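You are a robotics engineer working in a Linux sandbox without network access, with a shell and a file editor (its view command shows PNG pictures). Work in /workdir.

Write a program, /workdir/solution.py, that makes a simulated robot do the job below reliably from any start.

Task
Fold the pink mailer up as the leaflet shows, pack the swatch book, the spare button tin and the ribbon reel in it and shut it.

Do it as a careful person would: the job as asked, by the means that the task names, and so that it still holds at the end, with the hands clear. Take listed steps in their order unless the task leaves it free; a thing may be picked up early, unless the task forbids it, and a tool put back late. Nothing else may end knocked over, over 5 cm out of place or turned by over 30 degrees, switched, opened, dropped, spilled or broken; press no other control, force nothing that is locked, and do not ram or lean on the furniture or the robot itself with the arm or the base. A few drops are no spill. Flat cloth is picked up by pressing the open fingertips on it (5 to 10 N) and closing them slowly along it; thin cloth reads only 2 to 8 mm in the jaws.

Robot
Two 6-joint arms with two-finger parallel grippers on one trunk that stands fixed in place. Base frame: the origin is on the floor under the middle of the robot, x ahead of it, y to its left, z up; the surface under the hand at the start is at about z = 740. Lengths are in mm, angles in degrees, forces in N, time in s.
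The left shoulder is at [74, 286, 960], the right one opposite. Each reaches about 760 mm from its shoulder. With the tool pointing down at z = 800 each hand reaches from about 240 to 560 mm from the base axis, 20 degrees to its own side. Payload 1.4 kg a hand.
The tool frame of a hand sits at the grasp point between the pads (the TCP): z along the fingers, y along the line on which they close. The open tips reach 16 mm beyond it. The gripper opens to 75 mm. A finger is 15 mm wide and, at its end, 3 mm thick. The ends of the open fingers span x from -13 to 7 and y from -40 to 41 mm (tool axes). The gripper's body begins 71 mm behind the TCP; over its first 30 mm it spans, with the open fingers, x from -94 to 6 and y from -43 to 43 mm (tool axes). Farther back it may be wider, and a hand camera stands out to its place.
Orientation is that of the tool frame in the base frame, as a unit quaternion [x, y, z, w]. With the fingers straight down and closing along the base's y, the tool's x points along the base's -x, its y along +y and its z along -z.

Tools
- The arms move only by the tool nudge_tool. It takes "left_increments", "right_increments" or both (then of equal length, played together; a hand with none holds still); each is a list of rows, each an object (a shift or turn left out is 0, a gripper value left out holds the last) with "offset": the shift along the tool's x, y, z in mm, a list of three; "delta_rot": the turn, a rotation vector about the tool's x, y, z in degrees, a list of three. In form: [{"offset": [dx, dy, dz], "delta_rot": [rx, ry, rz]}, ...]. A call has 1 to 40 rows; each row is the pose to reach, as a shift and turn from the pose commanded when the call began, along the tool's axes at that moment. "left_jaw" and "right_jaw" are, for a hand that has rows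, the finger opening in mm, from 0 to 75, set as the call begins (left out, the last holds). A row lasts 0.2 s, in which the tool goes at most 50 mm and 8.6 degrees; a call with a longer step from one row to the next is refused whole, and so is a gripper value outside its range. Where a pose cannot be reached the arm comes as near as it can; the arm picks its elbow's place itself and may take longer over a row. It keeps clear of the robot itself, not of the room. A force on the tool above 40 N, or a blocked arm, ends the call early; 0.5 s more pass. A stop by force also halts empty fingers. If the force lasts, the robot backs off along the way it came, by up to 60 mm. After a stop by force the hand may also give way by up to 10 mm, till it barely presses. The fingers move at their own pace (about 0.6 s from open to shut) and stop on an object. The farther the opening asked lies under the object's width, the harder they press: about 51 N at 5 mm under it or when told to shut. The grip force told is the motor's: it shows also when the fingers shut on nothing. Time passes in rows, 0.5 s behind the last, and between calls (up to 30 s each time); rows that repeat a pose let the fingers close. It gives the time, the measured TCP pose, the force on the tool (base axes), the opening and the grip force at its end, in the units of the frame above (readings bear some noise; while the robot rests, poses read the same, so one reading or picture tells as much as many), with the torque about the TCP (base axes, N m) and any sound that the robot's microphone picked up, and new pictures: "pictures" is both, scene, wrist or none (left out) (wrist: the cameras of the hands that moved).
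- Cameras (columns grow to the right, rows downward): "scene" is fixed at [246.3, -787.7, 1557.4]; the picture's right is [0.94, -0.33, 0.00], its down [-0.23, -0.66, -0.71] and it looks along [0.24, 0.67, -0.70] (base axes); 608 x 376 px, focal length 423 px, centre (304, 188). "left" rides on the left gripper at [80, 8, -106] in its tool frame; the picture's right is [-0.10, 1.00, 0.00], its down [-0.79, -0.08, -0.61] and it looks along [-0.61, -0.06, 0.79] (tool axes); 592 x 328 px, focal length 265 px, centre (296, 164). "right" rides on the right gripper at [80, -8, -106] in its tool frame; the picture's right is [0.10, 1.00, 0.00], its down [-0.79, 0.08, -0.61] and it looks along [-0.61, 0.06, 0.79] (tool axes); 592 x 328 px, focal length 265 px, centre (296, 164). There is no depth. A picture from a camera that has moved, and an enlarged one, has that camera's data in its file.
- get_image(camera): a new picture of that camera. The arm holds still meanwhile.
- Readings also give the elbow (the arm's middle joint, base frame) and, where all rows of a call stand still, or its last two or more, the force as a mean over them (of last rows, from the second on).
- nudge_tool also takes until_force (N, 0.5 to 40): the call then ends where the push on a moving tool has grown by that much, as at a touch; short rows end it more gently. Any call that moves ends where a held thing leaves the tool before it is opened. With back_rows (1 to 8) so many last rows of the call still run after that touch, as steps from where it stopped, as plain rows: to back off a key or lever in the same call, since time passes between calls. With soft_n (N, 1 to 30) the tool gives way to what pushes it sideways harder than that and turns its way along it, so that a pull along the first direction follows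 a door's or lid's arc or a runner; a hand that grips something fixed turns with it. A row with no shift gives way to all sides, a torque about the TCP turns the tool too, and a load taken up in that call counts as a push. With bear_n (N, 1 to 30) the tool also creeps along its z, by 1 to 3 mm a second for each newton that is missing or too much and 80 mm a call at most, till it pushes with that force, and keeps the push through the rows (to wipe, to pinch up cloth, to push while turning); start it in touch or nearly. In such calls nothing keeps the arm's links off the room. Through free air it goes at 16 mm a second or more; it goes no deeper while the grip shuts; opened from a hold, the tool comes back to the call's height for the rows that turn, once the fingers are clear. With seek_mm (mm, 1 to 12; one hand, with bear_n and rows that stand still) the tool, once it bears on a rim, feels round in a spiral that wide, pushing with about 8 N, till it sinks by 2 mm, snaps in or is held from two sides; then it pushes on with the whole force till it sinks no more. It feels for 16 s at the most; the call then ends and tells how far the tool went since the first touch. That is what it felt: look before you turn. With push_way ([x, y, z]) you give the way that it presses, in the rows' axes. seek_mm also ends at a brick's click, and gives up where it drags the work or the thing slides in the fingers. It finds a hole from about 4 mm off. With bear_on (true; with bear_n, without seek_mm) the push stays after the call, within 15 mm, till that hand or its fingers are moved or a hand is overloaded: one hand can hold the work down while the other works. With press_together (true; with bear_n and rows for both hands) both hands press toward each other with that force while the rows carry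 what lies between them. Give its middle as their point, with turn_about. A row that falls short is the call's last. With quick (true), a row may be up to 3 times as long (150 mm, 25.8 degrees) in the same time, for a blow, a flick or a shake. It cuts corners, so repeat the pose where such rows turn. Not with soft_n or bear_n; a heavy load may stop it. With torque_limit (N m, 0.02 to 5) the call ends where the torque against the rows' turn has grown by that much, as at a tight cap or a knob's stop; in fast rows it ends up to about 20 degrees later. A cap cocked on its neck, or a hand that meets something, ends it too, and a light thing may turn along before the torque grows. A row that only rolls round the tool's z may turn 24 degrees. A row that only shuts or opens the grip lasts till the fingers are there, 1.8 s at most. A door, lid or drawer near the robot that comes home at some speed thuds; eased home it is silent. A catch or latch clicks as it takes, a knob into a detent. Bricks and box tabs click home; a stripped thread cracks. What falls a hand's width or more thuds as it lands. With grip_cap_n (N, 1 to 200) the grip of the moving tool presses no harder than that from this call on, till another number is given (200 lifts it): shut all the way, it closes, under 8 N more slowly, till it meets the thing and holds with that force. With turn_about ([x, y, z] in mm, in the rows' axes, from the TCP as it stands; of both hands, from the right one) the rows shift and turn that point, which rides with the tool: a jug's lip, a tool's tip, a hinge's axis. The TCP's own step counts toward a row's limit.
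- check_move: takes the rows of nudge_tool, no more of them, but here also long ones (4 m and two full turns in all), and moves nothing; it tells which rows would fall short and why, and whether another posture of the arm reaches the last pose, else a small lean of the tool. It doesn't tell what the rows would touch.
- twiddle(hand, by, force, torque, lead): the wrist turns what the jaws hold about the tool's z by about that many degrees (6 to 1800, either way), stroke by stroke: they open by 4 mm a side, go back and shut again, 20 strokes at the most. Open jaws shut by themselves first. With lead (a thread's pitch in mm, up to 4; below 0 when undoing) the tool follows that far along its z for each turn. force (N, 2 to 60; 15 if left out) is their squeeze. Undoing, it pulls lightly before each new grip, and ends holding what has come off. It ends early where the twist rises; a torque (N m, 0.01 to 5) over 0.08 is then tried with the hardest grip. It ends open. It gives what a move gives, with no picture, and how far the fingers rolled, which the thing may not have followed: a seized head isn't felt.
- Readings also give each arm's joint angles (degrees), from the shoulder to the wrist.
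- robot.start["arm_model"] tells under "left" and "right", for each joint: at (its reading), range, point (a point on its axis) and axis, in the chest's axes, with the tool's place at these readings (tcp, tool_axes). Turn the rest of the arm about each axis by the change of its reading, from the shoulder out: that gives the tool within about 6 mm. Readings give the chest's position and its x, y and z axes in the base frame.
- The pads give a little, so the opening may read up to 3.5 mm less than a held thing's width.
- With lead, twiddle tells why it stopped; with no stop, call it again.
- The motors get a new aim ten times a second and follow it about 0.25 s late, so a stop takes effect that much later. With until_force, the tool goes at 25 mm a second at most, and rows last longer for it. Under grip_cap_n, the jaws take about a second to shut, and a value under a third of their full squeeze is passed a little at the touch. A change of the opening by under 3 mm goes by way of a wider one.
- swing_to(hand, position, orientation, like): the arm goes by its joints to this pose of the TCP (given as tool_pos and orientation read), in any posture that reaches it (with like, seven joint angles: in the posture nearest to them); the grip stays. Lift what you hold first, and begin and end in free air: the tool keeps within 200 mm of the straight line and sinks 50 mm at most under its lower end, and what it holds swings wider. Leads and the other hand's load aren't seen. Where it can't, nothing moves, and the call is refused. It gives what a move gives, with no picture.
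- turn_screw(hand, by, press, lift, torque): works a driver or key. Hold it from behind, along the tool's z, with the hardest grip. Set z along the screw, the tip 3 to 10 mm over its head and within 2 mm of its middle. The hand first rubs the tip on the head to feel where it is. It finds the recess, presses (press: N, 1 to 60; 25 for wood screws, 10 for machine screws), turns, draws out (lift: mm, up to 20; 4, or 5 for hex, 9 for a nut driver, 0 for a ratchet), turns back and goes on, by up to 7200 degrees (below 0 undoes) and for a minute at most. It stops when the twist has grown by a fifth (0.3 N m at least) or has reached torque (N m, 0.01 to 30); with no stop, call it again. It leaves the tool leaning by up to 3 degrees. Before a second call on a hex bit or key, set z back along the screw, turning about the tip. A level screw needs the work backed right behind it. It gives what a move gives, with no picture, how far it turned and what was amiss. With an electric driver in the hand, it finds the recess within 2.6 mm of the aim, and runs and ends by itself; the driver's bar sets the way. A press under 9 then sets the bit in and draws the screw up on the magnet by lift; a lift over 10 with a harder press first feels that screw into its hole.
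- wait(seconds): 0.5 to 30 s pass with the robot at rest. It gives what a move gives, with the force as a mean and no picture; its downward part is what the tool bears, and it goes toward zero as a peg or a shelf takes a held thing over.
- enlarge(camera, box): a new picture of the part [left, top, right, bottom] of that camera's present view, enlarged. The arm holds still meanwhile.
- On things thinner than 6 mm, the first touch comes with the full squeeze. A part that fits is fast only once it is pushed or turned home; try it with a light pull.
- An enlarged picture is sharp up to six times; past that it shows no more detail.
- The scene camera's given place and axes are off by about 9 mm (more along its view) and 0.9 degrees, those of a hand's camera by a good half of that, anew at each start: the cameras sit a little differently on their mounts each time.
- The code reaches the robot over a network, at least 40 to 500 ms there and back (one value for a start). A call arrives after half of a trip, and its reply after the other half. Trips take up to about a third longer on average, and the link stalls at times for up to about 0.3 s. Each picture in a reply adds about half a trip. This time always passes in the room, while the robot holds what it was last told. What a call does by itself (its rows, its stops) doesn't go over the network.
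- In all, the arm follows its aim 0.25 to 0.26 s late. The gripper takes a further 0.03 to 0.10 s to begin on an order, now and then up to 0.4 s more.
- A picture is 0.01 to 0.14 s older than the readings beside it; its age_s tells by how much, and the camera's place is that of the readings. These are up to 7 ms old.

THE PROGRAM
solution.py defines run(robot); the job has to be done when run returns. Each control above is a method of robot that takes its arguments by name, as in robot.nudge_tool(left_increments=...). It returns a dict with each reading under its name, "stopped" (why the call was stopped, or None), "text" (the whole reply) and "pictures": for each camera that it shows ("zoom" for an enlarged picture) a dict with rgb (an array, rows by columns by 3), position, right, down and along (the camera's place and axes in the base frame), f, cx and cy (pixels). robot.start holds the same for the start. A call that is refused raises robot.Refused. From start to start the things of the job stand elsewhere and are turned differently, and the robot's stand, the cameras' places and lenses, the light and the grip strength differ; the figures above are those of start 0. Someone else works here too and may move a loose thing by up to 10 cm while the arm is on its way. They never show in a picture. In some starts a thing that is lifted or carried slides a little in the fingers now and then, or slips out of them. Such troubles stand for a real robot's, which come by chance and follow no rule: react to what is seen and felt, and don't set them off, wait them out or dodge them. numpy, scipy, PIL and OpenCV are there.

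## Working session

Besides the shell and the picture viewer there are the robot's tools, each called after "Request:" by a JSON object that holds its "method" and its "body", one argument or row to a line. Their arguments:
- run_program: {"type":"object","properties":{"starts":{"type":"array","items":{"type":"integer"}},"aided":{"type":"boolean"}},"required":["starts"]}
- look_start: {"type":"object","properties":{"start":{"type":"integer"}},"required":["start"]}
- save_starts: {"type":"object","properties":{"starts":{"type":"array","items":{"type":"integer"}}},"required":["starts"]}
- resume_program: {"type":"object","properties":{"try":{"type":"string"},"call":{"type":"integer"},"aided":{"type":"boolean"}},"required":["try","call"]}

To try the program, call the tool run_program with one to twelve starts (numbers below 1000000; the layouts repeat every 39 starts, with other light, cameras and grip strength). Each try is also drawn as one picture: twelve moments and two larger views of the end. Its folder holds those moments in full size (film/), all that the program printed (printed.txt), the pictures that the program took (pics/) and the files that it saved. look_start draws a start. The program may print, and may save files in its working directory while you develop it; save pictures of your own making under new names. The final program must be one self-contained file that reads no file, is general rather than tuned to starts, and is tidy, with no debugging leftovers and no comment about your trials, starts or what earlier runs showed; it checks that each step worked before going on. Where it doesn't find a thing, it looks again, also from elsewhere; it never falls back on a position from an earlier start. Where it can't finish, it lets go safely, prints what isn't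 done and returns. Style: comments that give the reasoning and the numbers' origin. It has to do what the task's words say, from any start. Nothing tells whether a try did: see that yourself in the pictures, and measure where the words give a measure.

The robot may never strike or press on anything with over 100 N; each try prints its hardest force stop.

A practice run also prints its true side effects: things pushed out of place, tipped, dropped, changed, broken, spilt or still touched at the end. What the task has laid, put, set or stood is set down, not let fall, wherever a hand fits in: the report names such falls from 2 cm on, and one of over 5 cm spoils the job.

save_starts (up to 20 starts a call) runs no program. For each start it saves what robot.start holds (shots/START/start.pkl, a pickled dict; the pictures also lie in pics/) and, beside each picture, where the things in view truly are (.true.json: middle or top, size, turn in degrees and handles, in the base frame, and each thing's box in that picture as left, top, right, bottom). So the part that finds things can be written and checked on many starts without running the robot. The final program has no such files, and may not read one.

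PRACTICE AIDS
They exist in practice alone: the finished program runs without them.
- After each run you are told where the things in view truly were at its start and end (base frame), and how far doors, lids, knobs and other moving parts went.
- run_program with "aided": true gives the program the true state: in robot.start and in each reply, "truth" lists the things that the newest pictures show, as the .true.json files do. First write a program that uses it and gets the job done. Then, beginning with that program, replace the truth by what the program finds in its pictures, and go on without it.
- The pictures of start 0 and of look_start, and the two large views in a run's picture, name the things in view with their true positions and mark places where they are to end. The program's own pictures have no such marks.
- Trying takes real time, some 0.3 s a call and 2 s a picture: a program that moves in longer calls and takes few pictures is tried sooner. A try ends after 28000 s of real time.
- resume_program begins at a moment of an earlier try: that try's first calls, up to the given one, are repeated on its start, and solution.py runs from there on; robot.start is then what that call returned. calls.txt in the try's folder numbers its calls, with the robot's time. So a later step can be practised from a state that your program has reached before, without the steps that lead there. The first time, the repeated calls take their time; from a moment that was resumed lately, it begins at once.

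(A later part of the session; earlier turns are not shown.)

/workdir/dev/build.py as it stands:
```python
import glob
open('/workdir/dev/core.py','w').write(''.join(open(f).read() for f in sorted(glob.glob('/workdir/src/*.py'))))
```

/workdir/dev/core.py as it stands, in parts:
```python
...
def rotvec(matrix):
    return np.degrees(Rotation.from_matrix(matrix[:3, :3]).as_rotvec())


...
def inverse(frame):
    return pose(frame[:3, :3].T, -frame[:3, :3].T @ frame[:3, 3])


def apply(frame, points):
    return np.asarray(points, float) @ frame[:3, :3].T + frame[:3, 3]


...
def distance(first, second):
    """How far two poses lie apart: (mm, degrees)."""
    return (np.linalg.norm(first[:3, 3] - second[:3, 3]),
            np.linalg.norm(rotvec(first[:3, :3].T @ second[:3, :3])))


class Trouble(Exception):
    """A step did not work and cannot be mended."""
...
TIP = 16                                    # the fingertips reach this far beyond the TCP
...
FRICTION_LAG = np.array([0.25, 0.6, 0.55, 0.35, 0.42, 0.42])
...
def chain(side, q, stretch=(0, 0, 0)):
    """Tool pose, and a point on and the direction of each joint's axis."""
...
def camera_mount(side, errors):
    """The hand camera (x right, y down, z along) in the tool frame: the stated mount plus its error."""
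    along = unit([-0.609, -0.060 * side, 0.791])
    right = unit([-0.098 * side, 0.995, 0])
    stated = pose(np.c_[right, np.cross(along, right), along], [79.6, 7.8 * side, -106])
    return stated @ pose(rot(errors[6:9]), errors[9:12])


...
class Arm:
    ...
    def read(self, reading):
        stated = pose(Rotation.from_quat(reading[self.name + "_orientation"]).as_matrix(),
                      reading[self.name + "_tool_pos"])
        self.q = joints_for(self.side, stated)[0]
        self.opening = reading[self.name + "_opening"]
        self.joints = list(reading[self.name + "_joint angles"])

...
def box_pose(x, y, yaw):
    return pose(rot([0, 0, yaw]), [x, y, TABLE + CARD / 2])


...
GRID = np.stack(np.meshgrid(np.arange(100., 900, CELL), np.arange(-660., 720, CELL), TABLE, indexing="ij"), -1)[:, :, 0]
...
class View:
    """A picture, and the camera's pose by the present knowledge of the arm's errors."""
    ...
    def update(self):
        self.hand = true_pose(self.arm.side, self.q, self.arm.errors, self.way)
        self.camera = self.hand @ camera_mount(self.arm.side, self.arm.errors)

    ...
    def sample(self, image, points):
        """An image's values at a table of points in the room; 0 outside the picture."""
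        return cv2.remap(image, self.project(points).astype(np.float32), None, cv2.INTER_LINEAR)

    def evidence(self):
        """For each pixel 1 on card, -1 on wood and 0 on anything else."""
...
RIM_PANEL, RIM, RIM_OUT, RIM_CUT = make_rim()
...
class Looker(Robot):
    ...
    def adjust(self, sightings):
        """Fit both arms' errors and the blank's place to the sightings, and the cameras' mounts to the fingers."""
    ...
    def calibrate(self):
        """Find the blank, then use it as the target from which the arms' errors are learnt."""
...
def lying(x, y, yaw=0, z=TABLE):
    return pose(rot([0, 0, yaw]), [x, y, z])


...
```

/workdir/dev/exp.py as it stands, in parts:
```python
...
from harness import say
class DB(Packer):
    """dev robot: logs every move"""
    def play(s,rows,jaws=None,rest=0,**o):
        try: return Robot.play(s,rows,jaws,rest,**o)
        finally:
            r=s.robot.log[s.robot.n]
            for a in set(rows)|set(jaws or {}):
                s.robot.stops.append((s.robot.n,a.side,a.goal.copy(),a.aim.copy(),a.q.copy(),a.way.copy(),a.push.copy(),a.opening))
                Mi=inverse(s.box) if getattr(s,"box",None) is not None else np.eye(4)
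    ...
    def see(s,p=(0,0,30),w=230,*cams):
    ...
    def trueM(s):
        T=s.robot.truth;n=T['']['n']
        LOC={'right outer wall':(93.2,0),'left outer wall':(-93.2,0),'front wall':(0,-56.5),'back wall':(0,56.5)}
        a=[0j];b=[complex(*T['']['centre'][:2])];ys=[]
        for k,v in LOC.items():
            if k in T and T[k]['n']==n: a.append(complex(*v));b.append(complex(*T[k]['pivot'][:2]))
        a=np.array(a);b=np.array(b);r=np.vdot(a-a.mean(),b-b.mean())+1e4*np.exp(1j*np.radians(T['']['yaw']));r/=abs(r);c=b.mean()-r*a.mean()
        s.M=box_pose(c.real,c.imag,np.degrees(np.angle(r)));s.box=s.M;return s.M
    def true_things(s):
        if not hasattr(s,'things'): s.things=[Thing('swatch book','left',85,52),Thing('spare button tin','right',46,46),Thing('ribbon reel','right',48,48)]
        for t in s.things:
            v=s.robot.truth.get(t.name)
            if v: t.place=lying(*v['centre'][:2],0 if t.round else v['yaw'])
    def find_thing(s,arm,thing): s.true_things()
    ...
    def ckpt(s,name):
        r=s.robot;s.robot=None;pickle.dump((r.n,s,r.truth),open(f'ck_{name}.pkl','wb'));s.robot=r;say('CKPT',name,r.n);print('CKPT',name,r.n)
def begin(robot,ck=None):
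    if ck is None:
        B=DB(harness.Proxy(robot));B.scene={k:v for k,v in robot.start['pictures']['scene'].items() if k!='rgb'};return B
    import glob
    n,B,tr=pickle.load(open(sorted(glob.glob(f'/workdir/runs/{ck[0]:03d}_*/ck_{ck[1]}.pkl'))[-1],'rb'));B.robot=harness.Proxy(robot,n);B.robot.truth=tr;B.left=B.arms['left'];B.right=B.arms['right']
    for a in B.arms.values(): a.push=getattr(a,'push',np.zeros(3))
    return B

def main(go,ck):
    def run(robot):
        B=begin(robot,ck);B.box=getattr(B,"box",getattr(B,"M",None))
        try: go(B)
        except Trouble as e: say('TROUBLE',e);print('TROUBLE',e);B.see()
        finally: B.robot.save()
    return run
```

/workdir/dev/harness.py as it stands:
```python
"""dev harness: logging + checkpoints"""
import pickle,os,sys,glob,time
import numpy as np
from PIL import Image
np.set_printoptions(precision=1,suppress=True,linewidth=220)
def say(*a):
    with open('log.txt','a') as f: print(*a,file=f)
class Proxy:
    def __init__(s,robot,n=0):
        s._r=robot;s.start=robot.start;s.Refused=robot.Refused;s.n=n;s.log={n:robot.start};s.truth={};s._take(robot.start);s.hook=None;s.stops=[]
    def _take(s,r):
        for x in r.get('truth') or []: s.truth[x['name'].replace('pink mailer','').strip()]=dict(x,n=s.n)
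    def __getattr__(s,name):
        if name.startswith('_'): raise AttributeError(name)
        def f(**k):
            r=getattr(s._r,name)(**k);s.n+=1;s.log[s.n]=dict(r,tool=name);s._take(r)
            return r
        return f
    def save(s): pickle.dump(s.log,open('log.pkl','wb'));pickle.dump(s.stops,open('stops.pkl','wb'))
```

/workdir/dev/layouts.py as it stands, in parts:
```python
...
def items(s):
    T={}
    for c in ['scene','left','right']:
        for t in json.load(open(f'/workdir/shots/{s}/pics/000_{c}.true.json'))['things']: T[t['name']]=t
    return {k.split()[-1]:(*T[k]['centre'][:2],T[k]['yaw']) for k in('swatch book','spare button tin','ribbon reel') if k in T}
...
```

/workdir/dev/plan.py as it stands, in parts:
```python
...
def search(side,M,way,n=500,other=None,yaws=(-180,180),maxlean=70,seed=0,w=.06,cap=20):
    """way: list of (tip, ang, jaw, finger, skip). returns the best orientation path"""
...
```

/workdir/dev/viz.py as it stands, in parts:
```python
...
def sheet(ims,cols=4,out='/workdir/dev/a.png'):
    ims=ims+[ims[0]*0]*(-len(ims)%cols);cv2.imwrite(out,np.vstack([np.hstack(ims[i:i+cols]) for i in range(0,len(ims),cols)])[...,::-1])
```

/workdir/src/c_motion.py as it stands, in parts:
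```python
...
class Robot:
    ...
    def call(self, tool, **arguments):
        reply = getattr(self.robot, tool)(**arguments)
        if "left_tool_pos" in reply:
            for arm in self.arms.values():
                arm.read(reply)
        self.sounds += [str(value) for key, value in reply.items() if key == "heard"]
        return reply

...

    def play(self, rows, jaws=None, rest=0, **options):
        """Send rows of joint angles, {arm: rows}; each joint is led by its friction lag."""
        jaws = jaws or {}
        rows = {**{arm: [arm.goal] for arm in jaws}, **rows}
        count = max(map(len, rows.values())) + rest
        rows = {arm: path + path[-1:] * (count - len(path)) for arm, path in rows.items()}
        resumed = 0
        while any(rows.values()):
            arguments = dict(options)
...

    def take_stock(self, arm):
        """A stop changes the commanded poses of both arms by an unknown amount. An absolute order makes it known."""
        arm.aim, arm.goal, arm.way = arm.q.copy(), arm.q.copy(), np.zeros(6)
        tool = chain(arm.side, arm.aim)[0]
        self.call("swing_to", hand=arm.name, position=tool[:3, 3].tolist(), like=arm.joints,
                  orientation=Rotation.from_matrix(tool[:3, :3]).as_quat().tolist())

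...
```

```bash
cd /workdir; df -h . | tail -1; python3 - <<'E'
p='/workdir/dev/exp.py';s=open(p).read()
s=s.replace("class DB(Packer):","""def _gs(v): return {**v.__dict__,'rgb':v.rgb.astype('u1'),'open':v.open.astype('u1')}
def _ss(v,d): v.__dict__.update(d);v.rgb=v.rgb.astype('f4');v.open=v.open.astype('f4')
View.__getstate__=_gs;View.__setstate__=_ss
Top=[c for c in vars(core).values() if isinstance(c,type) and issubclass(c,Robot)][-1]
class DB(Top):""")
s=s.replace("""        s.M=box_pose(c.real,c.imag,np.degrees(np.angle(r)));s.box=s.M;return s.M""","""        s.M=getattr(s,'G',np.eye(4))@box_pose(c.real,c.imag,np.degrees(np.angle(r)));s.box=s.M;return s.M
    def gauge(s):
        est=s.box;s.G=np.eye(4);s.G=est@inverse(s.trueM());s.box=est
        say('gauge',s.box[:2,3]-s.M[:2,3],rotvec(s.G)[2].round(2))""")
s=s.replace("t.place=lying(*v['centre'][:2],0 if t.round else v['yaw'])","t.place=getattr(s,'G',np.eye(4))@lying(*v['centre'][:2],0 if t.round else v['yaw'])")
s=s.replace("""        B=DB(harness.Proxy(robot));B.scene""","""        B=DB(harness.Proxy(robot));B.box=None;B.scene""")
s=s.replace("""glob.glob(f'/workdir/runs/{ck[0]:03d}_*/ck_{ck[1]}.pkl')""","""glob.glob(f'/workdir/runs/{ck[0]:03d}_*/ck_{ck[1]}.pkl')""")
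s=s.replace("""print('TROUBLE',e);B.see()""","""print('TROUBLE',e);B.box is None or B.see()""")
open(p,'w').write(s)
E
cat > solution.py <<'E'
import sys,time
sys.path.insert(0,'/workdir/dev')
from exp import *
def go(B):
    t=time.time();B.calibrate();B.gauge();print(len(B.misfit),np.sqrt((B.misfit**2).mean()).round(2),round(time.time()-t))
    B.ckpt('cal')
run=main(go,None)
E
```

```text
/dev/vda        252G  2.6G   79G   4% /
```

Request:
{"method": "run_program", "body": {
  "starts": [0,8,10,25,29,33],
  "aided": true
}}

```text
start 0: the program ran to its end; ended at 154 s after 66 calls; force stops 0; side effects: none; picture: runs/065_start0/film.png
truly, at the start (base frame, mm): pink mailer middle [308.0, -106.0, 741.0], turned -66.0 degrees; swatch book middle [437.0, 315.0, 748.0], turned -179.0 degrees; pink mailer inside top [312.0, -104.0, 743.0], turned -66.0 degrees; spare button tin middle [501.0, -237.0, 748.0], turned -41.0 degrees; ribbon reel middle [426.0, -396.0, 748.0], turned 37.0 degrees; pink mailer right outer wall middle [361.0, -225.0, 741.0], turned to -0.0 degrees (shut 90.0, open 0.0); pink mailer right front ear middle [271.0, -248.0, 741.0], turned to -0.0 degrees (shut 90.0, open 0.0); pink mailer right wall top middle [377.0, -261.0, 741.0], turned to 0.0 degrees (shut 90.0, open 0.0); pink mailer right inner wall middle [392.0, -297.0, 741.0], turned to 0.0 degrees (shut 90.0, open 0.0); pink mailer left wall top middle [240.0, 50.0, 741.0], turned to 0.0 degrees (shut 90.0, open 0.0); pink mailer front wall middle [223.0, -143.0, 741.0], turned to -0.0 degrees (shut 90.0, open 0.0); pink mailer left outer wall middle [256.0, 13.0, 741.0], turned to -0.0 degrees (shut 90.0, open 0.0); pink mailer right back ear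 middle [439.0, -175.0, 741.0], turned to 0.0 degrees (shut 90.0, open 0.0); pink mailer left inner wall middle [224.0, 86.0, 741.0], turned to 0.0 degrees (shut 90.0, open 0.0); pink mailer left back ear middle [346.0, 36.0, 741.0], turned to 0.0 degrees (shut 90.0, open 0.0); pink mailer left front ear middle [178.0, -37.0, 741.0], turned to -0.0 degrees (shut 90.0, open 0.0)
truly, at the end (base frame, mm): pink mailer middle [308.0, -106.0, 741.0], turned -66.0 degrees; swatch book middle [437.0, 315.0, 748.0], turned -179.0 degrees; pink mailer inside top [312.0, -104.0, 743.0], turned -66.0 degrees; spare button tin middle [501.0, -237.0, 748.0], turned -41.0 degrees; ribbon reel middle [426.0, -396.0, 748.0], turned 37.0 degrees; pink mailer right inner wall middle [392.0, -297.0, 741.0], turned to 0.0 degrees (shut 90.0, open 0.0); pink mailer right wall top middle [377.0, -261.0, 741.0], turned to 0.0 degrees (shut 90.0, open 0.0); pink mailer right front ear middle [271.0, -248.0, 741.0], turned to -0.0 degrees (shut 90.0, open 0.0); pink mailer right outer wall middle [361.0, -225.0, 741.0], turned to -0.0 degrees (shut 90.0, open 0.0); pink mailer right back ear middle [439.0, -175.0, 741.0], turned to 0.0 degrees (shut 90.0, open 0.0); pink mailer front wall middle [223.0, -143.0, 741.0], turned to -0.0 degrees (shut 90.0, open 0.0); pink mailer right lid wing middle [521.0, -132.0, 741.0], turned to 0.0 degrees (shut 90.0, open 0.0); pink mailer left inner wall middle [224.0, 86.0, 741.0], turned to 0.0 degrees (shut 90.0, open 0.0); pink mailer back wall middle [394.0, -69.0, 741.0], turned to -0.0 degrees (shut 90.0, open 0.0); pink mailer left lid wing middle [433.0, 68.0, 741.0], turned to 0.0 degrees (shut 90.0, open 0.0); leaflet middle [719.0, -345.0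, 873.0], turned -87.0 degrees
truly, parts that move: pink mailer right outer wall turns from 90 (shut) to 0 (open) degrees: -0 at the start, -0 to -0 on the way, -0 at the end; pink mailer right front ear turns from 90 (shut) to 0 (open) degrees: -0 at the start, -0 to -0 on the way, -0 at the end; pink mailer right wall top turns from 90 (shut) to 0 (open) degrees: 0 at the start, 0 to 0 on the way, 0 at the end; pink mailer right inner wall turns from 90 (shut) to 0 (open) degrees: 0 at the start, 0 to 0 on the way, 0 at the end; pink mailer left wall top turns from 90 (shut) to 0 (open) degrees: 0 at the start, 0 to 0 on the way, 0 at the end; pink mailer front wall turns from 90 (shut) to 0 (open) degrees: -0 at the start, -0 to -0 on the way, -0 at the end; pink mailer left outer wall turns from 90 (shut) to 0 (open) degrees: -0 at the start, -0 to -0 on the way, -0 at the end; pink mailer right back ear turns from 90 (shut) to 0 (open) degrees: 0 at the start, 0 to 0 on the way, 0 at the end
31 0.77 193
CKPT cal 66

start 8: the program ran to its end; ended at 135 s after 66 calls; force stops 0; side effects: none; picture: runs/065_start8/film.png
truly, at the start (base frame, mm): pink mailer middle [455.0, 207.0, 741.0], turned -9.0 degrees; swatch book middle [315.0, 510.0, 748.0], turned 5.0 degrees; pink mailer inside top [455.0, 211.0, 743.0], turned -9.0 degrees; spare button tin middle [479.0, -171.0, 748.0], turned 6.0 degrees; ribbon reel middle [503.0, -343.0, 748.0], turned -170.0 degrees; pink mailer left back ear middle [356.0, 316.0, 741.0], turned to 0.0 degrees (shut 90.0, open 0.0); pink mailer left outer wall middle [326.0, 228.0, 741.0], turned to -0.0 degrees (shut 90.0, open 0.0); pink mailer back wall middle [470.0, 299.0, 741.0], turned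 to -0.0 degrees (shut 90.0, open 0.0); pink mailer left wall top middle [287.0, 234.0, 741.0], turned to 0.0 degrees (shut 90.0, open 0.0); pink mailer left inner wall middle [248.0, 241.0, 741.0], turned to 0.0 degrees (shut 90.0, open 0.0); pink mailer left front ear middle [326.0, 135.0, 741.0], turned to -0.0 degrees (shut 90.0, open 0.0); pink mailer left lid wing middle [377.0, 406.0, 741.0], turned to 0.0 degrees (shut 90.0, open 0.0); pink mailer front wall middle [439.0, 115.0, 741.0], turned to 0.0 degrees (shut 90.0, open 0.0); pink mailer lid middle [485.0, 389.0, 741.0], turned to -0.0 degrees (shut 90.0, open 0.0); pink mailer right back ear middle [583.0, 278.0, 741.0], turned to 0.0 degrees (shut 90.0, open 0.0); pink mailer right outer wall middle [583.0, 186.0, 741.0], turned to -0.0 degrees (shut 90.0, open 0.0)
truly, at the end (base frame, mm): pink mailer middle [455.0, 207.0, 741.0], turned -9.0 degrees; swatch book middle [315.0, 510.0, 748.0], turned 5.0 degrees; pink mailer inside top [455.0, 211.0, 743.0], turned -9.0 degrees; spare button tin middle [479.0, -171.0, 748.0], turned 6.0 degrees; ribbon reel middle [503.0, -343.0, 748.0], turned -170.0 degrees; pink mailer left lid wing middle [377.0, 406.0, 741.0], turned to 0.0 degrees (shut 90.0, open 0.0); pink mailer left back ear middle [356.0, 316.0, 741.0], turned to 0.0 degrees (shut 90.0, open 0.0); pink mailer lid middle [485.0, 389.0, 741.0], turned to -0.0 degrees (shut 90.0, open 0.0); pink mailer left wall top middle [287.0, 234.0, 741.0], turned to 0.0 degrees (shut 90.0, open 0.0); pink mailer left outer wall middle [326.0, 228.0, 741.0], turned to -0.0 degrees (shut 90.0, open 0.0); pink mailer back wall middle [470.0, 299.0, 741.0], turned to -0.0 degrees (shut 90.0, open 0.0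); pink mailer left inner wall middle [248.0, 241.0, 741.0], turned to 0.0 degrees (shut 90.0, open 0.0); pink mailer tuck flap middle [499.0, 475.0, 741.0], turned to -0.0 degrees (shut 90.0, open 0.0); pink mailer left front ear middle [326.0, 135.0, 741.0], turned to -0.0 degrees (shut 90.0, open 0.0); pink mailer right lid wing middle [592.0, 370.0, 741.0], turned to 0.0 degrees (shut 90.0, open 0.0); pink mailer right back ear middle [583.0, 278.0, 741.0], turned to 0.0 degrees (shut 90.0, open 0.0)
truly, parts that move: pink mailer left back ear turns from 90 (shut) to 0 (open) degrees: 0 at the start, 0 to 0 on the way, 0 at the end; pink mailer left outer wall turns from 90 (shut) to 0 (open) degrees: -0 at the start, -0 to -0 on the way, -0 at the end; pink mailer back wall turns from 90 (shut) to 0 (open) degrees: -0 at the start, -0 to -0 on the way, -0 at the end; pink mailer left wall top turns from 90 (shut) to 0 (open) degrees: 0 at the start, 0 to 0 on the way, 0 at the end; pink mailer left inner wall turns from 90 (shut) to 0 (open) degrees: 0 at the start, 0 to 0 on the way, 0 at the end; pink mailer left front ear turns from 90 (shut) to 0 (open) degrees: -0 at the start, -0 to -0 on the way, -0 at the end; pink mailer left lid wing turns from 90 (shut) to 0 (open) degrees: 0 at the start, 0 to 0 on the way, 0 at the end; pink mailer front wall turns from 90 (shut) to 0 (open) degrees: 0 at the start, 0 to 0 on the way, 0 at the end
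28 0.54 181
CKPT cal 66

start 10: the program ran to its end; ended at 160 s after 66 calls; force stops 0; side effects: none; picture: runs/065_start10/film.png
truly, at the start (base frame, mm): pink mailer middle [477.0, 13.0, 741.0], turned -158.0 degrees; swatch book middle [334.0, 255.0, 748.0], turned 78.0 degrees; pink mailer inside top [478.0, 9.0, 743.0], turned -158.0 degrees; spare button tin middle [377.0, -386.0, 748.0], turned 22.0 degrees; ribbon reel middle [344.0, -183.0, 748.0], turned -162.0 degrees; pink mailer right front ear middle [336.0, 55.0, 741.0], turned to -0.0 degrees (shut 90.0, open 0.0); pink mailer front wall middle [443.0, 99.0, 741.0], turned to 0.0 degrees (shut 90.0, open 0.0); pink mailer right lid wing middle [444.0, -199.0, 741.0], turned to 0.0 degrees (shut 90.0, open 0.0); pink mailer right back ear middle [404.0, -115.0, 741.0], turned to 0.0 degrees (shut 90.0, open 0.0); pink mailer right outer wall middle [356.0, -36.0, 741.0], turned to -0.0 degrees (shut 90.0, open 0.0); pink mailer right wall top middle [319.0, -50.0, 741.0], turned to 0.0 degrees (shut 90.0, open 0.0); pink mailer right inner wall middle [283.0, -65.0, 741.0], turned to 0.0 degrees (shut 90.0, open 0.0); pink mailer lid middle [546.0, -159.0, 741.0], turned to -0.0 degrees (shut 90.0, open 0.0); pink mailer left front ear middle [550.0, 141.0, 741.0], turned to -0.0 degrees (shut 90.0, open 0.0); pink mailer back wall middle [512.0, -74.0, 741.0], turned to -0.0 degrees (shut 90.0, open 0.0); pink mailer tuck flap middle [578.0, -240.0, 741.0], turned to -0.0 degrees (shut 90.0, open 0.0)
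truly, at the end (base frame, mm): pink mailer middle [477.0, 13.0, 741.0], turned -158.0 degrees; swatch book middle [334.0, 255.0, 748.0], turned 78.0 degrees; spare button tin middle [377.0, -386.0, 748.0], turned 22.0 degrees; ribbon reel middle [344.0, -183.0, 748.0], turned -162.0 degrees; pink mailer right lid wing middle [444.0, -199.0, 741.0], turned to 0.0 degrees (shut 90.0, open 0.0); pink mailer right back ear middle [404.0, -115.0, 741.0], turned to 0.0 degrees (shut 90.0, open 0.0); pink mailer tuck flap middle [578.0, -240.0, 741.0], turned to -0.0 degrees (shut 90.0, open 0.0); pink mailer lid middle [546.0, -159.0, 741.0], turned to -0.0 degrees (shut 90.0, open 0.0); pink mailer front wall middle [443.0, 99.0, 741.0], turned to 0.0 degrees (shut 90.0, open 0.0); pink mailer right inner wall middle [283.0, -65.0, 741.0], turned to 0.0 degrees (shut 90.0, open 0.0); pink mailer left front ear middle [550.0, 141.0, 741.0], turned to -0.0 degrees (shut 90.0, open 0.0); pink mailer right front ear middle [336.0, 55.0, 741.0], turned to -0.0 degrees (shut 90.0, open 0.0); pink mailer right wall top middle [319.0, -50.0, 741.0], turned to 0.0 degrees (shut 90.0, open 0.0); pink mailer right outer wall middle [356.0, -36.0, 741.0], turned to -0.0 degrees (shut 90.0, open 0.0); pink mailer back wall middle [512.0, -74.0, 741.0], turned to -0.0 degrees (shut 90.0, open 0.0)
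truly, parts that move: pink mailer right front ear turns from 90 (shut) to 0 (open) degrees: -0 at the start, -0 to -0 on the way, -0 at the end; pink mailer front wall turns from 90 (shut) to 0 (open) degrees: 0 at the start, 0 to 0 on the way, 0 at the end; pink mailer right lid wing turns from 90 (shut) to 0 (open) degrees: 0 at the start, 0 to 0 on the way, 0 at the end; pink mailer right back ear turns from 90 (shut) to 0 (open) degrees: 0 at the start, 0 to 0 on the way, 0 at the end; pink mailer right outer wall turns from 90 (shut) to 0 (open) degrees: -0 at the start, -0 to -0 on the way, -0 at the end; pink mailer right wall top turns from 90 (shut) to 0 (open) degrees: 0 at the start, 0 to 0 on the way, 0 at the end; pink mailer right inner wall turns from 90 (shut) to 0 (open) degrees: 0 at the start, 0 to 0 on the way, 0 at the end; pink mailer lid turns from 90 (shut) to 0 (open) degrees: -0 at the start, -0 to -0 on the way, -0 at the end
33 0.62 207
CKPT cal 66

start 25: the program crashed; ended at 131 s after 61 calls; force stops 0; side effects: none; picture: runs/065_start25/film.png
truly, at the start (base frame, mm): pink mailer middle [449.0, 128.0, 741.0], turned 166.0 degrees; swatch book middle [321.0, 336.0, 748.0], turned 129.0 degrees; pink mailer inside top [448.0, 124.0, 743.0], turned 166.0 degrees; spare button tin middle [258.0, -246.0, 748.0], turned 20.0 degrees; ribbon reel middle [243.0, -145.0, 748.0], turned -75.0 degrees; pink mailer right lid wing middle [298.0, -24.0, 741.0], turned to 0.0 degrees (shut 90.0, open 0.0); pink mailer right back ear middle [315.0, 67.0, 741.0], turned to 0.0 degrees (shut 90.0, open 0.0); pink mailer lid middle [404.0, -51.0, 741.0], turned to -0.0 degrees (shut 90.0, open 0.0); pink mailer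 tuck flap middle [382.0, -136.0, 741.0], turned to -0.0 degrees (shut 90.0, open 0.0); pink mailer back wall middle [426.0, 38.0, 741.0], turned to -0.0 degrees (shut 90.0, open 0.0); pink mailer right wall top middle [284.0, 170.0, 741.0], turned to 0.0 degrees (shut 90.0, open 0.0); pink mailer right outer wall middle [322.0, 160.0, 741.0], turned to -0.0 degrees (shut 90.0, open 0.0); pink mailer right inner wall middle [246.0, 179.0, 741.0], turned to 0.0 degrees (shut 90.0, open 0.0); pink mailer right front ear middle [359.0, 245.0, 741.0], turned to -0.0 degrees (shut 90.0, open 0.0); pink mailer left lid wing middle [510.0, -77.0, 741.0], turned to 0.0 degrees (shut 90.0, open 0.0); pink mailer front wall middle [471.0, 218.0, 741.0], turned to 0.0 degrees (shut 90.0, open 0.0)
truly, at the end (base frame, mm): pink mailer middle [449.0, 128.0, 741.0], turned 166.0 degrees; swatch book middle [321.0, 336.0, 748.0], turned 129.0 degrees; pink mailer inside top [448.0, 124.0, 743.0], turned 166.0 degrees; spare button tin middle [258.0, -246.0, 748.0], turned 20.0 degrees; ribbon reel middle [243.0, -145.0, 748.0], turned -75.0 degrees; pink mailer tuck flap middle [382.0, -136.0, 741.0], turned to -0.0 degrees (shut 90.0, open 0.0); pink mailer right lid wing middle [298.0, -24.0, 741.0], turned to 0.0 degrees (shut 90.0, open 0.0); pink mailer right front ear middle [359.0, 245.0, 741.0], turned to -0.0 degrees (shut 90.0, open 0.0); pink mailer lid middle [404.0, -51.0, 741.0], turned to -0.0 degrees (shut 90.0, open 0.0); pink mailer front wall middle [471.0, 218.0, 741.0], turned to 0.0 degrees (shut 90.0, open 0.0); pink mailer right wall top middle [284.0, 170.0, 741.0], turned to 0.0 degrees (shut 90.0, open 0.0); pink mailer right inner wall middle [246.0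, 179.0, 741.0], turned to 0.0 degrees (shut 90.0, open 0.0); pink mailer left lid wing middle [510.0, -77.0, 741.0], turned to 0.0 degrees (shut 90.0, open 0.0); pink mailer right outer wall middle [322.0, 160.0, 741.0], turned to -0.0 degrees (shut 90.0, open 0.0); pink mailer right back ear middle [315.0, 67.0, 741.0], turned to 0.0 degrees (shut 90.0, open 0.0); pink mailer back wall middle [426.0, 38.0, 741.0], turned to -0.0 degrees (shut 90.0, open 0.0)
truly, parts that move: pink mailer right lid wing turns from 90 (shut) to 0 (open) degrees: 0 at the start, 0 to 0 on the way, 0 at the end; pink mailer right back ear turns from 90 (shut) to 0 (open) degrees: 0 at the start, 0 to 0 on the way, 0 at the end; pink mailer lid turns from 90 (shut) to 0 (open) degrees: -0 at the start, -0 to -0 on the way, -0 at the end; pink mailer tuck flap turns from 90 (shut) to 0 (open) degrees: -0 at the start, -0 to -0 on the way, -0 at the end; pink mailer back wall turns from 90 (shut) to 0 (open) degrees: -0 at the start, -0 to -0 on the way, -0 at the end; pink mailer right wall top turns from 90 (shut) to 0 (open) degrees: 0 at the start, 0 to 0 on the way, 0 at the end; pink mailer right outer wall turns from 90 (shut) to 0 (open) degrees: -0 at the start, -0 to -0 on the way, -0 at the end; pink mailer right inner wall turns from 90 (shut) to 0 (open) degrees: 0 at the start, 0 to 0 on the way, 0 at the end
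Traceback (most recent call last):
  File "/workdir/dev/exp.py", line 69, in run
    try: go(B)
         ~~^^^
  File "solution.py", line 5, in go
    t=time.time();B.calibrate();B.gauge();print(len(B.misfit),np.sqrt((B.misfit**2).mean()).round(2),round(time.time()-t))
                  ~~~~~~~~~~~^^
  File "/workdir/dev/core.py", line 816, in calibrate
    views += self.tour(arm, 12)
             ~~~~~~~~~^^^^^^^^^
  File "/workdir/dev/core.py", line 739, in tour
    self.swing(arm, tool, rest=2)
    ~~~~~~~~~~^^^^^^^^^^^^^^^^^^^
  File "/workdir/dev/core.py", line 350, in swing
    self.play({arm: [arm.goal + (q - arm.goal) * (k + 1) / count for k in range(count)]}, **options)
    ~~~~~~~~~^^^^^^^^^^^^^^^^^^^^^^^^^^^^^^^^^^^^^^^^^^^^^^^^^^^^^^^^^^^^^^^^^^^^^^^^^^^^^^^^^^^^^^^
  File "/workdir/dev/exp.py", line 11, in play
    try: return Robot.play(s,rows,jaws,rest,**o)
                ~~~~~~~~~~^^^^^^^^^^^^^^^^^^^^^^
  File "/workdir/dev/core.py", line 310, in play
    reply = self.call("nudge_tool", **arguments)
  File "/workdir/dev/core.py", line 263, in call
    reply = getattr(self.robot, tool)(**arguments)
  File "/workdir/dev/harness.py", line 16, in f
    r=getattr(s._r,name)(**k);s.n+=1;s.log[s.n]=dict(r,tool=name);s._take(r)
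Refused: row 1 steps farther than a row can; nothing moved

start 29: the program ran to its end; ended at 168 s after 66 calls; force stops 0; side effects: none; picture: runs/065_start29/film.png
truly, at the start (base frame, mm): pink mailer middle [305.0, -90.0, 741.0], turned -99.0 degrees; swatch book middle [300.0, 247.0, 748.0], turned -90.0 degrees; pink mailer inside top [309.0, -91.0, 743.0], turned -99.0 degrees; spare button tin middle [368.0, -366.0, 748.0], turned 92.0 degrees; ribbon reel middle [525.0, -336.0, 748.0], turned -66.0 degrees; pink mailer right inner wall middle [272.0, -297.0, 741.0], turned to 0.0 degrees (shut 90.0, open 0.0); pink mailer right wall top middle [278.0, -258.0, 741.0], turned to 0.0 degrees (shut 90.0, open 0.0); pink mailer left front ear middle [232.0, 38.0, 741.0], turned to -0.0 degrees (shut 90.0, open 0.0); pink mailer left outer wall middle [325.0, 38.0, 741.0], turned to -0.0 degrees (shut 90.0, open 0.0); pink mailer right outer wall middle [284.0, -219.0, 741.0], turned to -0.0 degrees (shut 90.0, open 0.0); pink mailer left wall top middle [331.0, 77.0, 741.0], turned to 0.0 degrees (shut 90.0, open 0.0); pink mailer left inner wall middle [337.0, 116.0, 741.0], turned to 0.0 degrees (shut 90.0, open 0.0); pink mailer right back ear middle [377.0, -218.0, 741.0], turned to 0.0 degrees (shut 90.0, open 0.0); pink mailer right front ear middle [196.0, -190.0, 741.0], turned to -0.0 degrees (shut 90.0, open 0.0); pink mailer front wall middle [213.0, -76.0, 741.0], turned to -0.0 degrees (shut 90.0, open 0.0); pink mailer left back ear middle [413.0, 9.0, 741.0], turned to 0.0 degrees (shut 90.0, open 0.0)
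truly, at the end (base frame, mm): pink mailer middle [305.0, -90.0, 741.0], turned -99.0 degrees; swatch book middle [300.0, 247.0, 748.0], turned -90.0 degrees; pink mailer inside top [309.0, -91.0, 743.0], turned -99.0 degrees; spare button tin middle [368.0, -366.0, 748.0], turned 92.0 degrees; ribbon reel middle [525.0, -336.0, 748.0], turned -66.0 degrees; pink mailer right inner wall middle [272.0, -297.0, 741.0], turned to 0.0 degrees (shut 90.0, open 0.0); pink mailer right wall top middle [278.0, -258.0, 741.0], turned to 0.0 degrees (shut 90.0, open 0.0); pink mailer right outer wall middle [284.0, -219.0, 741.0], turned to -0.0 degrees (shut 90.0, open 0.0); pink mailer right back ear middle [377.0, -218.0, 741.0], turned to 0.0 degrees (shut 90.0, open 0.0); pink mailer right lid wing middle [469.0, -227.0, 741.0], turned to 0.0 degrees (shut 90.0, open 0.0); pink mailer right front ear middle [196.0, -190.0, 741.0], turned to -0.0 degrees (shut 90.0, open 0.0); pink mailer left inner wall middle [337.0, 116.0, 741.0], turned to 0.0 degrees (shut 90.0, open 0.0); pink mailer back wall middle [397.0, -105.0, 741.0], turned to -0.0 degrees (shut 90.0, open 0.0); pink mailer lid middle [487.0, -119.0, 741.0], turned to -0.0 degrees (shut 90.0, open 0.0); pink mailer left wall top middle [331.0, 77.0, 741.0], turned to 0.0 degrees (shut 90.0, open 0.0); pink mailer front wall middle [213.0, -76.0, 741.0], turned to -0.0 degrees (shut 90.0, open 0.0)
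truly, parts that move: pink mailer right inner wall turns from 90 (shut) to 0 (open) degrees: 0 at the start, 0 to 0 on the way, 0 at the end; pink mailer right wall top turns from 90 (shut) to 0 (open) degrees: 0 at the start, 0 to 0 on the way, 0 at the end; pink mailer left front ear turns from 90 (shut) to 0 (open) degrees: -0 at the start, -0 to -0 on the way, -0 at the end; pink mailer left outer wall turns from 90 (shut) to 0 (open) degrees: -0 at the start, -0 to -0 on the way, -0 at the end; pink mailer right outer wall turns from 90 (shut) to 0 (open) degrees: -0 at the start, -0 to -0 on the way, -0 at the end; pink mailer left wall top turns from 90 (shut) to 0 (open) degrees: 0 at the start, 0 to 0 on the way, 0 at the end; pink mailer left inner wall turns from 90 (shut) to 0 (open) degrees: 0 at the start, 0 to 0 on the way, 0 at the end; pink mailer right back ear turns from 90 (shut) to 0 (open) degrees: 0 at the start, 0 to 0 on the way, 0 at the end
30 0.75 215
CKPT cal 66

start 33: the program ran to its end; ended at 145 s after 66 calls; force stops 0; side effects: none; picture: runs/065_start33/film.png
truly, at the start (base frame, mm): pink mailer middle [383.0, 31.0, 741.0], turned -82.0 degrees; swatch book middle [352.0, 351.0, 748.0], turned -55.0 degrees; pink mailer inside top [387.0, 31.0, 743.0], turned -82.0 degrees; spare button tin middle [433.0, -304.0, 748.0], turned 30.0 degrees; ribbon reel middle [561.0, -203.0, 748.0], turned 109.0 degrees; pink mailer left front ear middle [277.0, 132.0, 741.0], turned to -0.0 degrees (shut 90.0, open 0.0); pink mailer left outer wall middle [365.0, 159.0, 741.0], turned to -0.0 degrees (shut 90.0, open 0.0); pink mailer front wall middle [291.0, 18.0, 741.0], turned to -0.0 degrees (shut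 90.0, open 0.0); pink mailer left wall top middle [360.0, 199.0, 741.0], turned to 0.0 degrees (shut 90.0, open 0.0); pink mailer left inner wall middle [355.0, 238.0, 741.0], turned to 0.0 degrees (shut 90.0, open 0.0); pink mailer left back ear middle [458.0, 157.0, 741.0], turned to 0.0 degrees (shut 90.0, open 0.0); pink mailer back wall middle [475.0, 43.0, 741.0], turned to -0.0 degrees (shut 90.0, open 0.0); pink mailer right front ear middle [307.0, -96.0, 741.0], turned to -0.0 degrees (shut 90.0, open 0.0); pink mailer right outer wall middle [400.0, -98.0, 741.0], turned to -0.0 degrees (shut 90.0, open 0.0); pink mailer left lid wing middle [550.0, 163.0, 741.0], turned to 0.0 degrees (shut 90.0, open 0.0); pink mailer right back ear middle [489.0, -71.0, 741.0], turned to 0.0 degrees (shut 90.0, open 0.0)
truly, at the end (base frame, mm): pink mailer middle [383.0, 31.0, 741.0], turned -82.0 degrees; swatch book middle [352.0, 351.0, 748.0], turned -55.0 degrees; pink mailer inside top [387.0, 31.0, 743.0], turned -82.0 degrees; spare button tin middle [433.0, -304.0, 748.0], turned 30.0 degrees; ribbon reel middle [561.0, -203.0, 748.0], turned 109.0 degrees; pink mailer left inner wall middle [355.0, 238.0, 741.0], turned to 0.0 degrees (shut 90.0, open 0.0); pink mailer left wall top middle [360.0, 199.0, 741.0], turned to 0.0 degrees (shut 90.0, open 0.0); pink mailer right inner wall middle [411.0, -177.0, 741.0], turned to 0.0 degrees (shut 90.0, open 0.0); pink mailer left outer wall middle [365.0, 159.0, 741.0], turned to -0.0 degrees (shut 90.0, open 0.0); pink mailer right wall top middle [405.0, -138.0, 741.0], turned to 0.0 degrees (shut 90.0, open 0.0); pink mailer left front ear middle [277.0, 132.0, 741.0], turned to -0.0 degrees (shut 90.0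, open 0.0); pink mailer left back ear middle [458.0, 157.0, 741.0], turned to 0.0 degrees (shut 90.0, open 0.0); pink mailer right front ear middle [307.0, -96.0, 741.0], turned to -0.0 degrees (shut 90.0, open 0.0); pink mailer right outer wall middle [400.0, -98.0, 741.0], turned to -0.0 degrees (shut 90.0, open 0.0); pink mailer left lid wing middle [550.0, 163.0, 741.0], turned to 0.0 degrees (shut 90.0, open 0.0); pink mailer right back ear middle [489.0, -71.0, 741.0], turned to 0.0 degrees (shut 90.0, open 0.0)
truly, parts that move: pink mailer left front ear turns from 90 (shut) to 0 (open) degrees: -0 at the start, -0 to -0 on the way, -0 at the end; pink mailer left outer wall turns from 90 (shut) to 0 (open) degrees: -0 at the start, -0 to -0 on the way, -0 at the end; pink mailer front wall turns from 90 (shut) to 0 (open) degrees: -0 at the start, -0 to -0 on the way, -0 at the end; pink mailer left wall top turns from 90 (shut) to 0 (open) degrees: 0 at the start, 0 to 0 on the way, 0 at the end; pink mailer left inner wall turns from 90 (shut) to 0 (open) degrees: 0 at the start, 0 to 0 on the way, 0 at the end; pink mailer left back ear turns from 90 (shut) to 0 (open) degrees: 0 at the start, 0 to 0 on the way, 0 at the end; pink mailer back wall turns from 90 (shut) to 0 (open) degrees: -0 at the start, -0 to -0 on the way, -0 at the end; pink mailer right front ear turns from 90 (shut) to 0 (open) degrees: -0 at the start, -0 to -0 on the way, -0 at the end
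29 0.72 186
CKPT cal 66
```

```bash
cd /workdir; python3 - <<'E'
p='/workdir/src/c_motion.py';s=open(p).read()
a=s.index("    def play(self");b=s.index("    def take_stock")
s=s[:a]+'''    def lead(self, rows):
        """For each arm rows of (goal, aim, way): the aim is ahead of the goal by each joint's friction lag."""
        led, parts = {}, 1
        for arm, path in rows.items():
            states = [(arm.goal, arm.aim, arm.way)]
            for q in path:
                way = np.clip(states[-1][2] + (q - states[-1][0]) / 0.15, -1, 1)
                states.append((q, q + FRICTION_LAG * way, way))
            tools = [chain(arm.side, aim)[0] for _, aim, _ in states]
            # A row may go 50 mm and 8.6 degrees; longer ones are split.
            parts = np.maximum(parts, np.ceil((np.array(list(map(distance, tools, tools[1:]))) / [47, 8.2]).max(1)))
            led[arm] = np.array(states)
        return {arm: [row for k, count in enumerate(parts) for row in np.linspace(*states[k:k + 2], int(count) + 1)[1:]]
                for arm, states in led.items()}

    def play(self, rows, jaws=None, rest=0, **options):
        """Send rows of joint angles, {arm: rows}."""
        jaws = jaws or {}
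        rows = {**{arm: [arm.goal] for arm in jaws}, **rows}
        count = max(map(len, rows.values())) + rest
        rows = self.lead({arm: path + path[-1:] * (count - len(path)) for arm, path in rows.items()})
        resumed = 0
        while any(rows.values()):
            arguments = dict(options)
            for arm, path in rows.items():
                back, steps = inverse(chain(arm.side, arm.aim)[0]), []
                for arm.goal, arm.aim, arm.way in path[:40]:
                    step = back @ chain(arm.side, arm.aim)[0]
                    steps.append({"offset": step[:3, 3].tolist(), "delta_rot": rotvec(step).tolist()})
                arguments[arm.name + "_increments"] = steps
                if arm in jaws:
                    arm.jaw = arguments[arm.name + "_jaw"] = float(jaws[arm])
            reply = self.call("nudge_tool", **arguments)
            stop = reply["stopped"] or next((key for key in reply if "out of reach" in key), None)
            if not stop:
                rows = {arm: path[40:] for arm, path in rows.items()}
                continue
            row = re.search(r"row (\\d+)", stop)
            done = int(row.group(1)) - 1 if row else 0
            rows = {arm: [goal for goal, _, _ in rows[arm][min(done, len(rows[arm]) - 1):]] if arm in rows
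                    else [arm.goal] for arm in self.arms.values()}
            for arm in rows:
                self.take_stock(arm)
            resumed += 1
            if "held thing left" not in stop or resumed > 4:
                for arm in rows:
                    arm.push = np.zeros(3)
                raise Trouble("a move ended early: " + stop)
            # Card that snaps away from the fingers reads as a lost hold: go on, the caller checks what it holds.
            count = max(map(len, rows.values()))
            rows = self.lead({arm: list(np.linspace(arm.q, path[0], 5)[1:]) + path + path[-1:] * (count - len(path))
                              for arm, path in rows.items()})

'''+s[b:]
open(p,'w').write(s)
p='/workdir/dev/exp.py';s=open(p).read()
s=s.replace("""f'/workdir/runs/{ck[0]:03d}_*/ck_{ck[1]}.pkl'""","""f'/workdir/runs/{ck[0]:03d}_start{ck[2] if len(ck)>2 else "*"}/ck_{ck[1]}.pkl'""")
s=s.replace("def begin(","""def load(run,name,start='*'):
    import glob
    return pickle.load(open(sorted(glob.glob(f'/workdir/runs/{run:03d}_start{start}/ck_{name}.pkl'))[-1],'rb'))
def begin(""")
open(p,'w').write(s)
E
python3 dev/build.py; cd dev; cat > t2.py <<'E'
from exp import *
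import time
np.set_printoptions(precision=1,suppress=True,linewidth=220)
for s in (0,8,10,29,33):
    n,B,tr=load(65,'cal',s);print(s,'gauge',apply(B.G,[400,0,740])-[400,0,740],rotvec(B.G)[2].round(1))
    S=[x for x in map(B.sight_blank,B.views) if x]
    for a in B.arms.values(): print(' ',a.name,sum(x[0].arm is a for x in S),a.errors[:12],a.errors[23:29])
    # split-half: tip disagreement at work poses
    rng=np.random.default_rng(0);E=[];box=B.box
    full={a:a.errors.copy() for a in B.arms.values()}
    out=[]
    for k in range(4):
        B.box=box
        try: B.adjust([x for i,x in enumerate(S) if i%4!=k])
        except Trouble as e: print(e);continue
        for v,g,f,sc in S[k::4]:
            v.update();C=B.box@inverse(f.box)@f.cameras[0];tip=apply(inverse(camera_mount(v.arm.side,v.arm.errors)),[0,0,TIP])
            p=apply(inverse(v.camera),apply(B.box,RIM[f.index[f.met]].mean(0)))
            out.append(np.r_[apply(C,tip)-apply(v.camera,tip),apply(C,p)-apply(v.camera,p),distance(C,v.camera)[1]])
    out=np.array(out);print('  cv rms tip/blank/ang',np.sqrt((out**2).mean(0)),'max',abs(out).max(0))
E
python3 t2.py
```

```text
0 gauge [5.5 2.2 0. ] -0.0
  left 14 [-0.5 -0.   0.2 -1.5 -0.6  0.3  0.2  0.   0.3 -0.8  1.3 -4.2] [ 0.3 -0.7  0.   0.3 -1.  -0. ]
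  right 16 [-0.4 -0.2  0.1 -2.6 -1.8  0.4  0.3 -0.4 -0.1  2.9 -1.4 -0.6] [-0.1 -0.7 -0.  -2.5  0.8  1.1]
  cv rms tip/blank/ang [1.5 1.5 1.9 1.1 1.7 1.  0.4] max [4.5 5.  6.2 3.6 6.4 3.3 0.7]
8 gauge [-5.5 -1.5  0. ] -0.2
  left 15 [ 0.  -0.1 -0.2 -0.4 -0.1 -0.6  0.   0.5 -0.1 -6.6  5.2 -9.2] [ 0.  -0.8 -0.  -5.5 -2.  -0.5]
  right 13 [-0.1  0.6  0.6  1.5  0.1  0.8  0.2 -0.1 -0.4 -2.   1.5  0.1] [-0.4 -1.3 -0.   4.6  2.4  0.8]
  cv rms tip/blank/ang [0.9 0.9 1.2 0.9 0.9 0.8 0.3] max [2.  2.  3.1 2.1 1.8 2.3 0.6]
10 gauge [-7.1  1.8  0. ] 0.0
  left 15 [ 0.4 -0.1  0.4 -0.3  1.6 -1.  -0.1  0.1 -0.5 -2.2 -0.3 -2. ] [ 0.2 -0.8 -0.  -2.4 -3.5  1.7]
  right 16 [ 0.3 -0.   0.4  1.2  0.9  1.2 -0.1  0.3  0.1  0.2  3.3  9.6] [-0.1 -0.4  0.   4.1  3.5  1.9]
  cv rms tip/blank/ang [0.9 1.2 1.4 1.  1.1 0.9 0.3] max [1.9 4.5 4.7 3.  4.8 1.8 1.1]
29 gauge [-8.9  4.5  0. ] 0.2
  left 14 [-0.4 -0.1  0.3  1.  -0.  -0.4 -0.2  0.4  0.   2.3 -3.2  0.3] [-0.1 -1.1  0.  -1.8 -0.4 -1.8]
  right 16 [-0.5 -0.3  0.1  2.2 -3.3 -1.2 -0.3  0.   0.3 -1.1 -1.4 10.9] [-0.2 -0.9 -0.   3.7 -0.1 -1.7]
  cv rms tip/blank/ang [0.9 1.7 2.3 0.7 1.9 1.3 0.4] max [2.6 6.1 8.2 1.6 8.  4.5 0.9]
33 gauge [-14.5  -5.4   0. ] -0.4
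  left 16 [-0.3 -0.6  0.5  4.1 -2.1  2.4 -0.6 -0.4 -0.2 -2.3 -1.1  8.4] [-0.3 -0.7  0.   7.5  0.2 -3.6]
  right 14 [-0.2 -0.1  0.1  2.9  0.3 -1.6  0.  -0.1 -0.1 -1.9  2.9 11.1] [-0.  -0.9 -0.  -1.8  0.  -2.3]
  cv rms tip/blank/ang [1.2 1.1 1.1 0.8 1.  0.7 0.4] max [3.  2.8 3.6 2.  2.  1.4 0.7]
```

```bash
cd /workdir/dev; cat > t2.py <<'E'
from exp import *
np.set_printoptions(precision=1,suppress=True,linewidth=220)
for s in (0,29):
    n,B,tr=load(65,'cal',s)
    S=[x for x in map(B.sight_blank,B.views) if x]
    for v,g,f,sc in S:
        C=B.box@inverse(f.box)@f.cameras[0];tip=apply(inverse(camera_mount(v.arm.side,v.arm.errors)),[0,0,TIP])
        e=apply(C,tip)-apply(v.camera,tip)
        if abs(e).max()>1.6: print(s,B.views.index(v),v.arm.name[0],v.q.round(),v.way,f.met.sum(),round(f.share,2),e,rotvec(C@inverse(v.camera)),np.sqrt(np.diag(f.covariance))[3:])
E
python3 t2.py
```

```text
0 3 l [-18.   2. 108.  51.  84. -22.] [-1.  1. -1. -1. -1. -1.] 125 0.98 [ 3.5 -3.2 -2.4] [ 0.  -0.1 -0.2] [0.5 1.  0.4 3.8 6.9 8.2]
0 4 l [-14.  10. 102.  68.  90. -49.] [ 1.  1. -1.  1.  1. -1.] 130 0.84 [-2.4 -4.7 -5.7] [-0.4 -0.6  0.1] [0.3 0.5 0.2 3.7 2.1 4.2]
0 5 r [  9.  -4. 112.  58.  92.  44.] [ 1. -1.  1. -1.  1.  1.] 187 0.97 [-1.1 -0.  -1.7] [-0.  -0.4  0.1] [0.4 0.7 0.3 3.4 2.8 3.4]
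0 6 r [-18.   2. 108.  51.  84. -22.] [-1.  1. -1. -1. -1. -1.] 160 0.94 [-2.9 -0.4  3.3] [-0.4 -0.3  0.1] [0.4 0.6 0.3 3.2 1.6 5. ]
0 9 l [ 47. -14. 147.  19. 105. -21.] [-1. -1.  1. -1.  1. -1.] 260 0.79 [ 0.1 -1.6 -1.1] [ 0.2 -0.4  0. ] [0.1 0.1 0.1 0.7 0.7 0.9]
0 10 l [  1.  44.  90.  70.  59. -13.] [-1.  1. -1.  1. -1.  1.] 225 0.93 [-0.7  1.6  1. ] [ 0.2 -0.2  0. ] [0.1 0.2 0.1 1.2 0.8 1.1]
0 13 l [ 14.  28.  91.  65.  43. -82.] [-1.  1. -1.  1. -1. -1.] 243 0.85 [ 3.1  0.7 -3.1] [-0.4  0.2 -0.4] [0.1 0.2 0.4 4.1 1.5 1.1]
0 14 l [ 10.   0. 135.  33.  76. -75.] [-1. -1.  1. -1.  1.  1.] 148 0.82 [1.6 0.8 2.4] [ 0.2  0.5 -0.2] [0.2 0.3 0.2 1.9 1.3 1.6]
0 17 l [ 28.   2. 129.  12.  65. -67.] [ 1.  1. -1. -1.  1. -1.] 233 0.92 [-2.8  0.4 -1.4] [-0.2 -0.4  0.3] [0.2 0.1 0.1 1.2 0.7 1.2]
0 27 r [ 31.  -1. 121.  59.  88. -75.] [ 1.  1. -1.  1.  1. -1.] 200 0.88 [-0.2  1.8  0.6] [-0.2 -0.  -0.1] [0.2 0.2 0.1 1.5 1.4 1.2]
29 3 l [-19.   2. 108.  51.  84. -23.] [-1.  1. -1. -1. -1. -1.] 132 0.99 [-0.6  3.6  5.9] [ 0.3  0.  -0.2] [0.7 0.9 0.3 4.5 6.6 7.9]
29 4 l [-14.  10. 102.  69.  90. -49.] [ 1.  1. -1.  1.  1. -1.] 125 0.85 [ 2.9 -5.7 -8.6] [-0.6  0.7 -0.1] [0.3 0.7 0.2 4.1 2.6 5.5]
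29 5 r [ 10.  -5. 112.  58.  93.  44.] [ 1. -1.  1. -1.  1.  1.] 175 0.96 [0.6 1.3 2.7] [-0.1  0.5 -0.4] [0.3 0.4 0.2 2.  2.5 2.3]
29 10 l [ 47. -14. 146.  19. 104. -22.] [ 1.  -1.   1.   0.3  1.  -1. ] 239 0.8 [-0.5 -1.8 -1. ] [ 0.  -0.3  0. ] [0.1 0.2 0.1 0.9 0.8 1. ]
29 13 l [ 14.  29.  91.  65.  43. -82.] [ 1. -1.  1.  1. -1. -1.] 332 0.92 [ 2.1 -0.9 -1.6] [-0.1  0.1 -0.2] [0.1 0.1 0.1 1.2 0.8 0.8]
29 19 l [ 43.  20.  98.  40.  68. -55.] [ 1. -1.  1.  1. -1. -1.] 228 0.93 [-1.8  1.4 -2.2] [-0.4 -0.2  0.2] [0.3 0.3 0.3 3.3 1.8 1.6]
29 20 r [ 55.  20. 102.  41.  84. 100.] [ 1.  1.  1. -1. -1.  1.] 163 0.84 [-0.4  0.7 -1.9] [-0.4 -0.5  0. ] [0.2 0.3 0.1 1.5 1.2 1.4]
29 30 r [ 57.   4. 134.  38. 123.  26.] [ 1.  1. -1.  1.  1.  1.] 161 0.78 [-0.1 -1.7 -0.3] [ 0.  -0.1  0.1] [0.2 0.1 0.2 0.8 1.8 1. ]
```

```bash
cd /workdir/dev; cat > t2.py <<'E'
from exp import *
from viz import sheet
import warnings;warnings.simplefilter('ignore')
ims=[];i2=[];i3=[]
for s in (0,8,10,29,33):
    n,B,tr=load(65,'cal',s)
    col=[];ev=[]
    for v in B.views:
        ok=v.sample(v.open,GRID)>.99;c=v.sample(v.rgb,GRID);c[~ok]=np.nan;col.append(c);e=v.sample(v.evidence(),GRID);e[~ok]=np.nan;ev.append(e)
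    m=np.nan_to_num(np.nanmedian(col,0)).astype('u1')[::-1,::-1];ev=np.array(ev)
    w=(np.nansum(ev<-.9,0)/np.maximum(np.isfinite(ev).sum(0),1)*255).astype('u1')[::-1,::-1];n=np.minimum(np.isfinite(ev).sum(0)*40,255).astype('u1')[::-1,::-1]
    ims.append(np.ascontiguousarray(m));i2.append(np.dstack([w,w,n]))
sheet(ims+i2,5)
E
python3 t2.py
```

```text
(no output)
```

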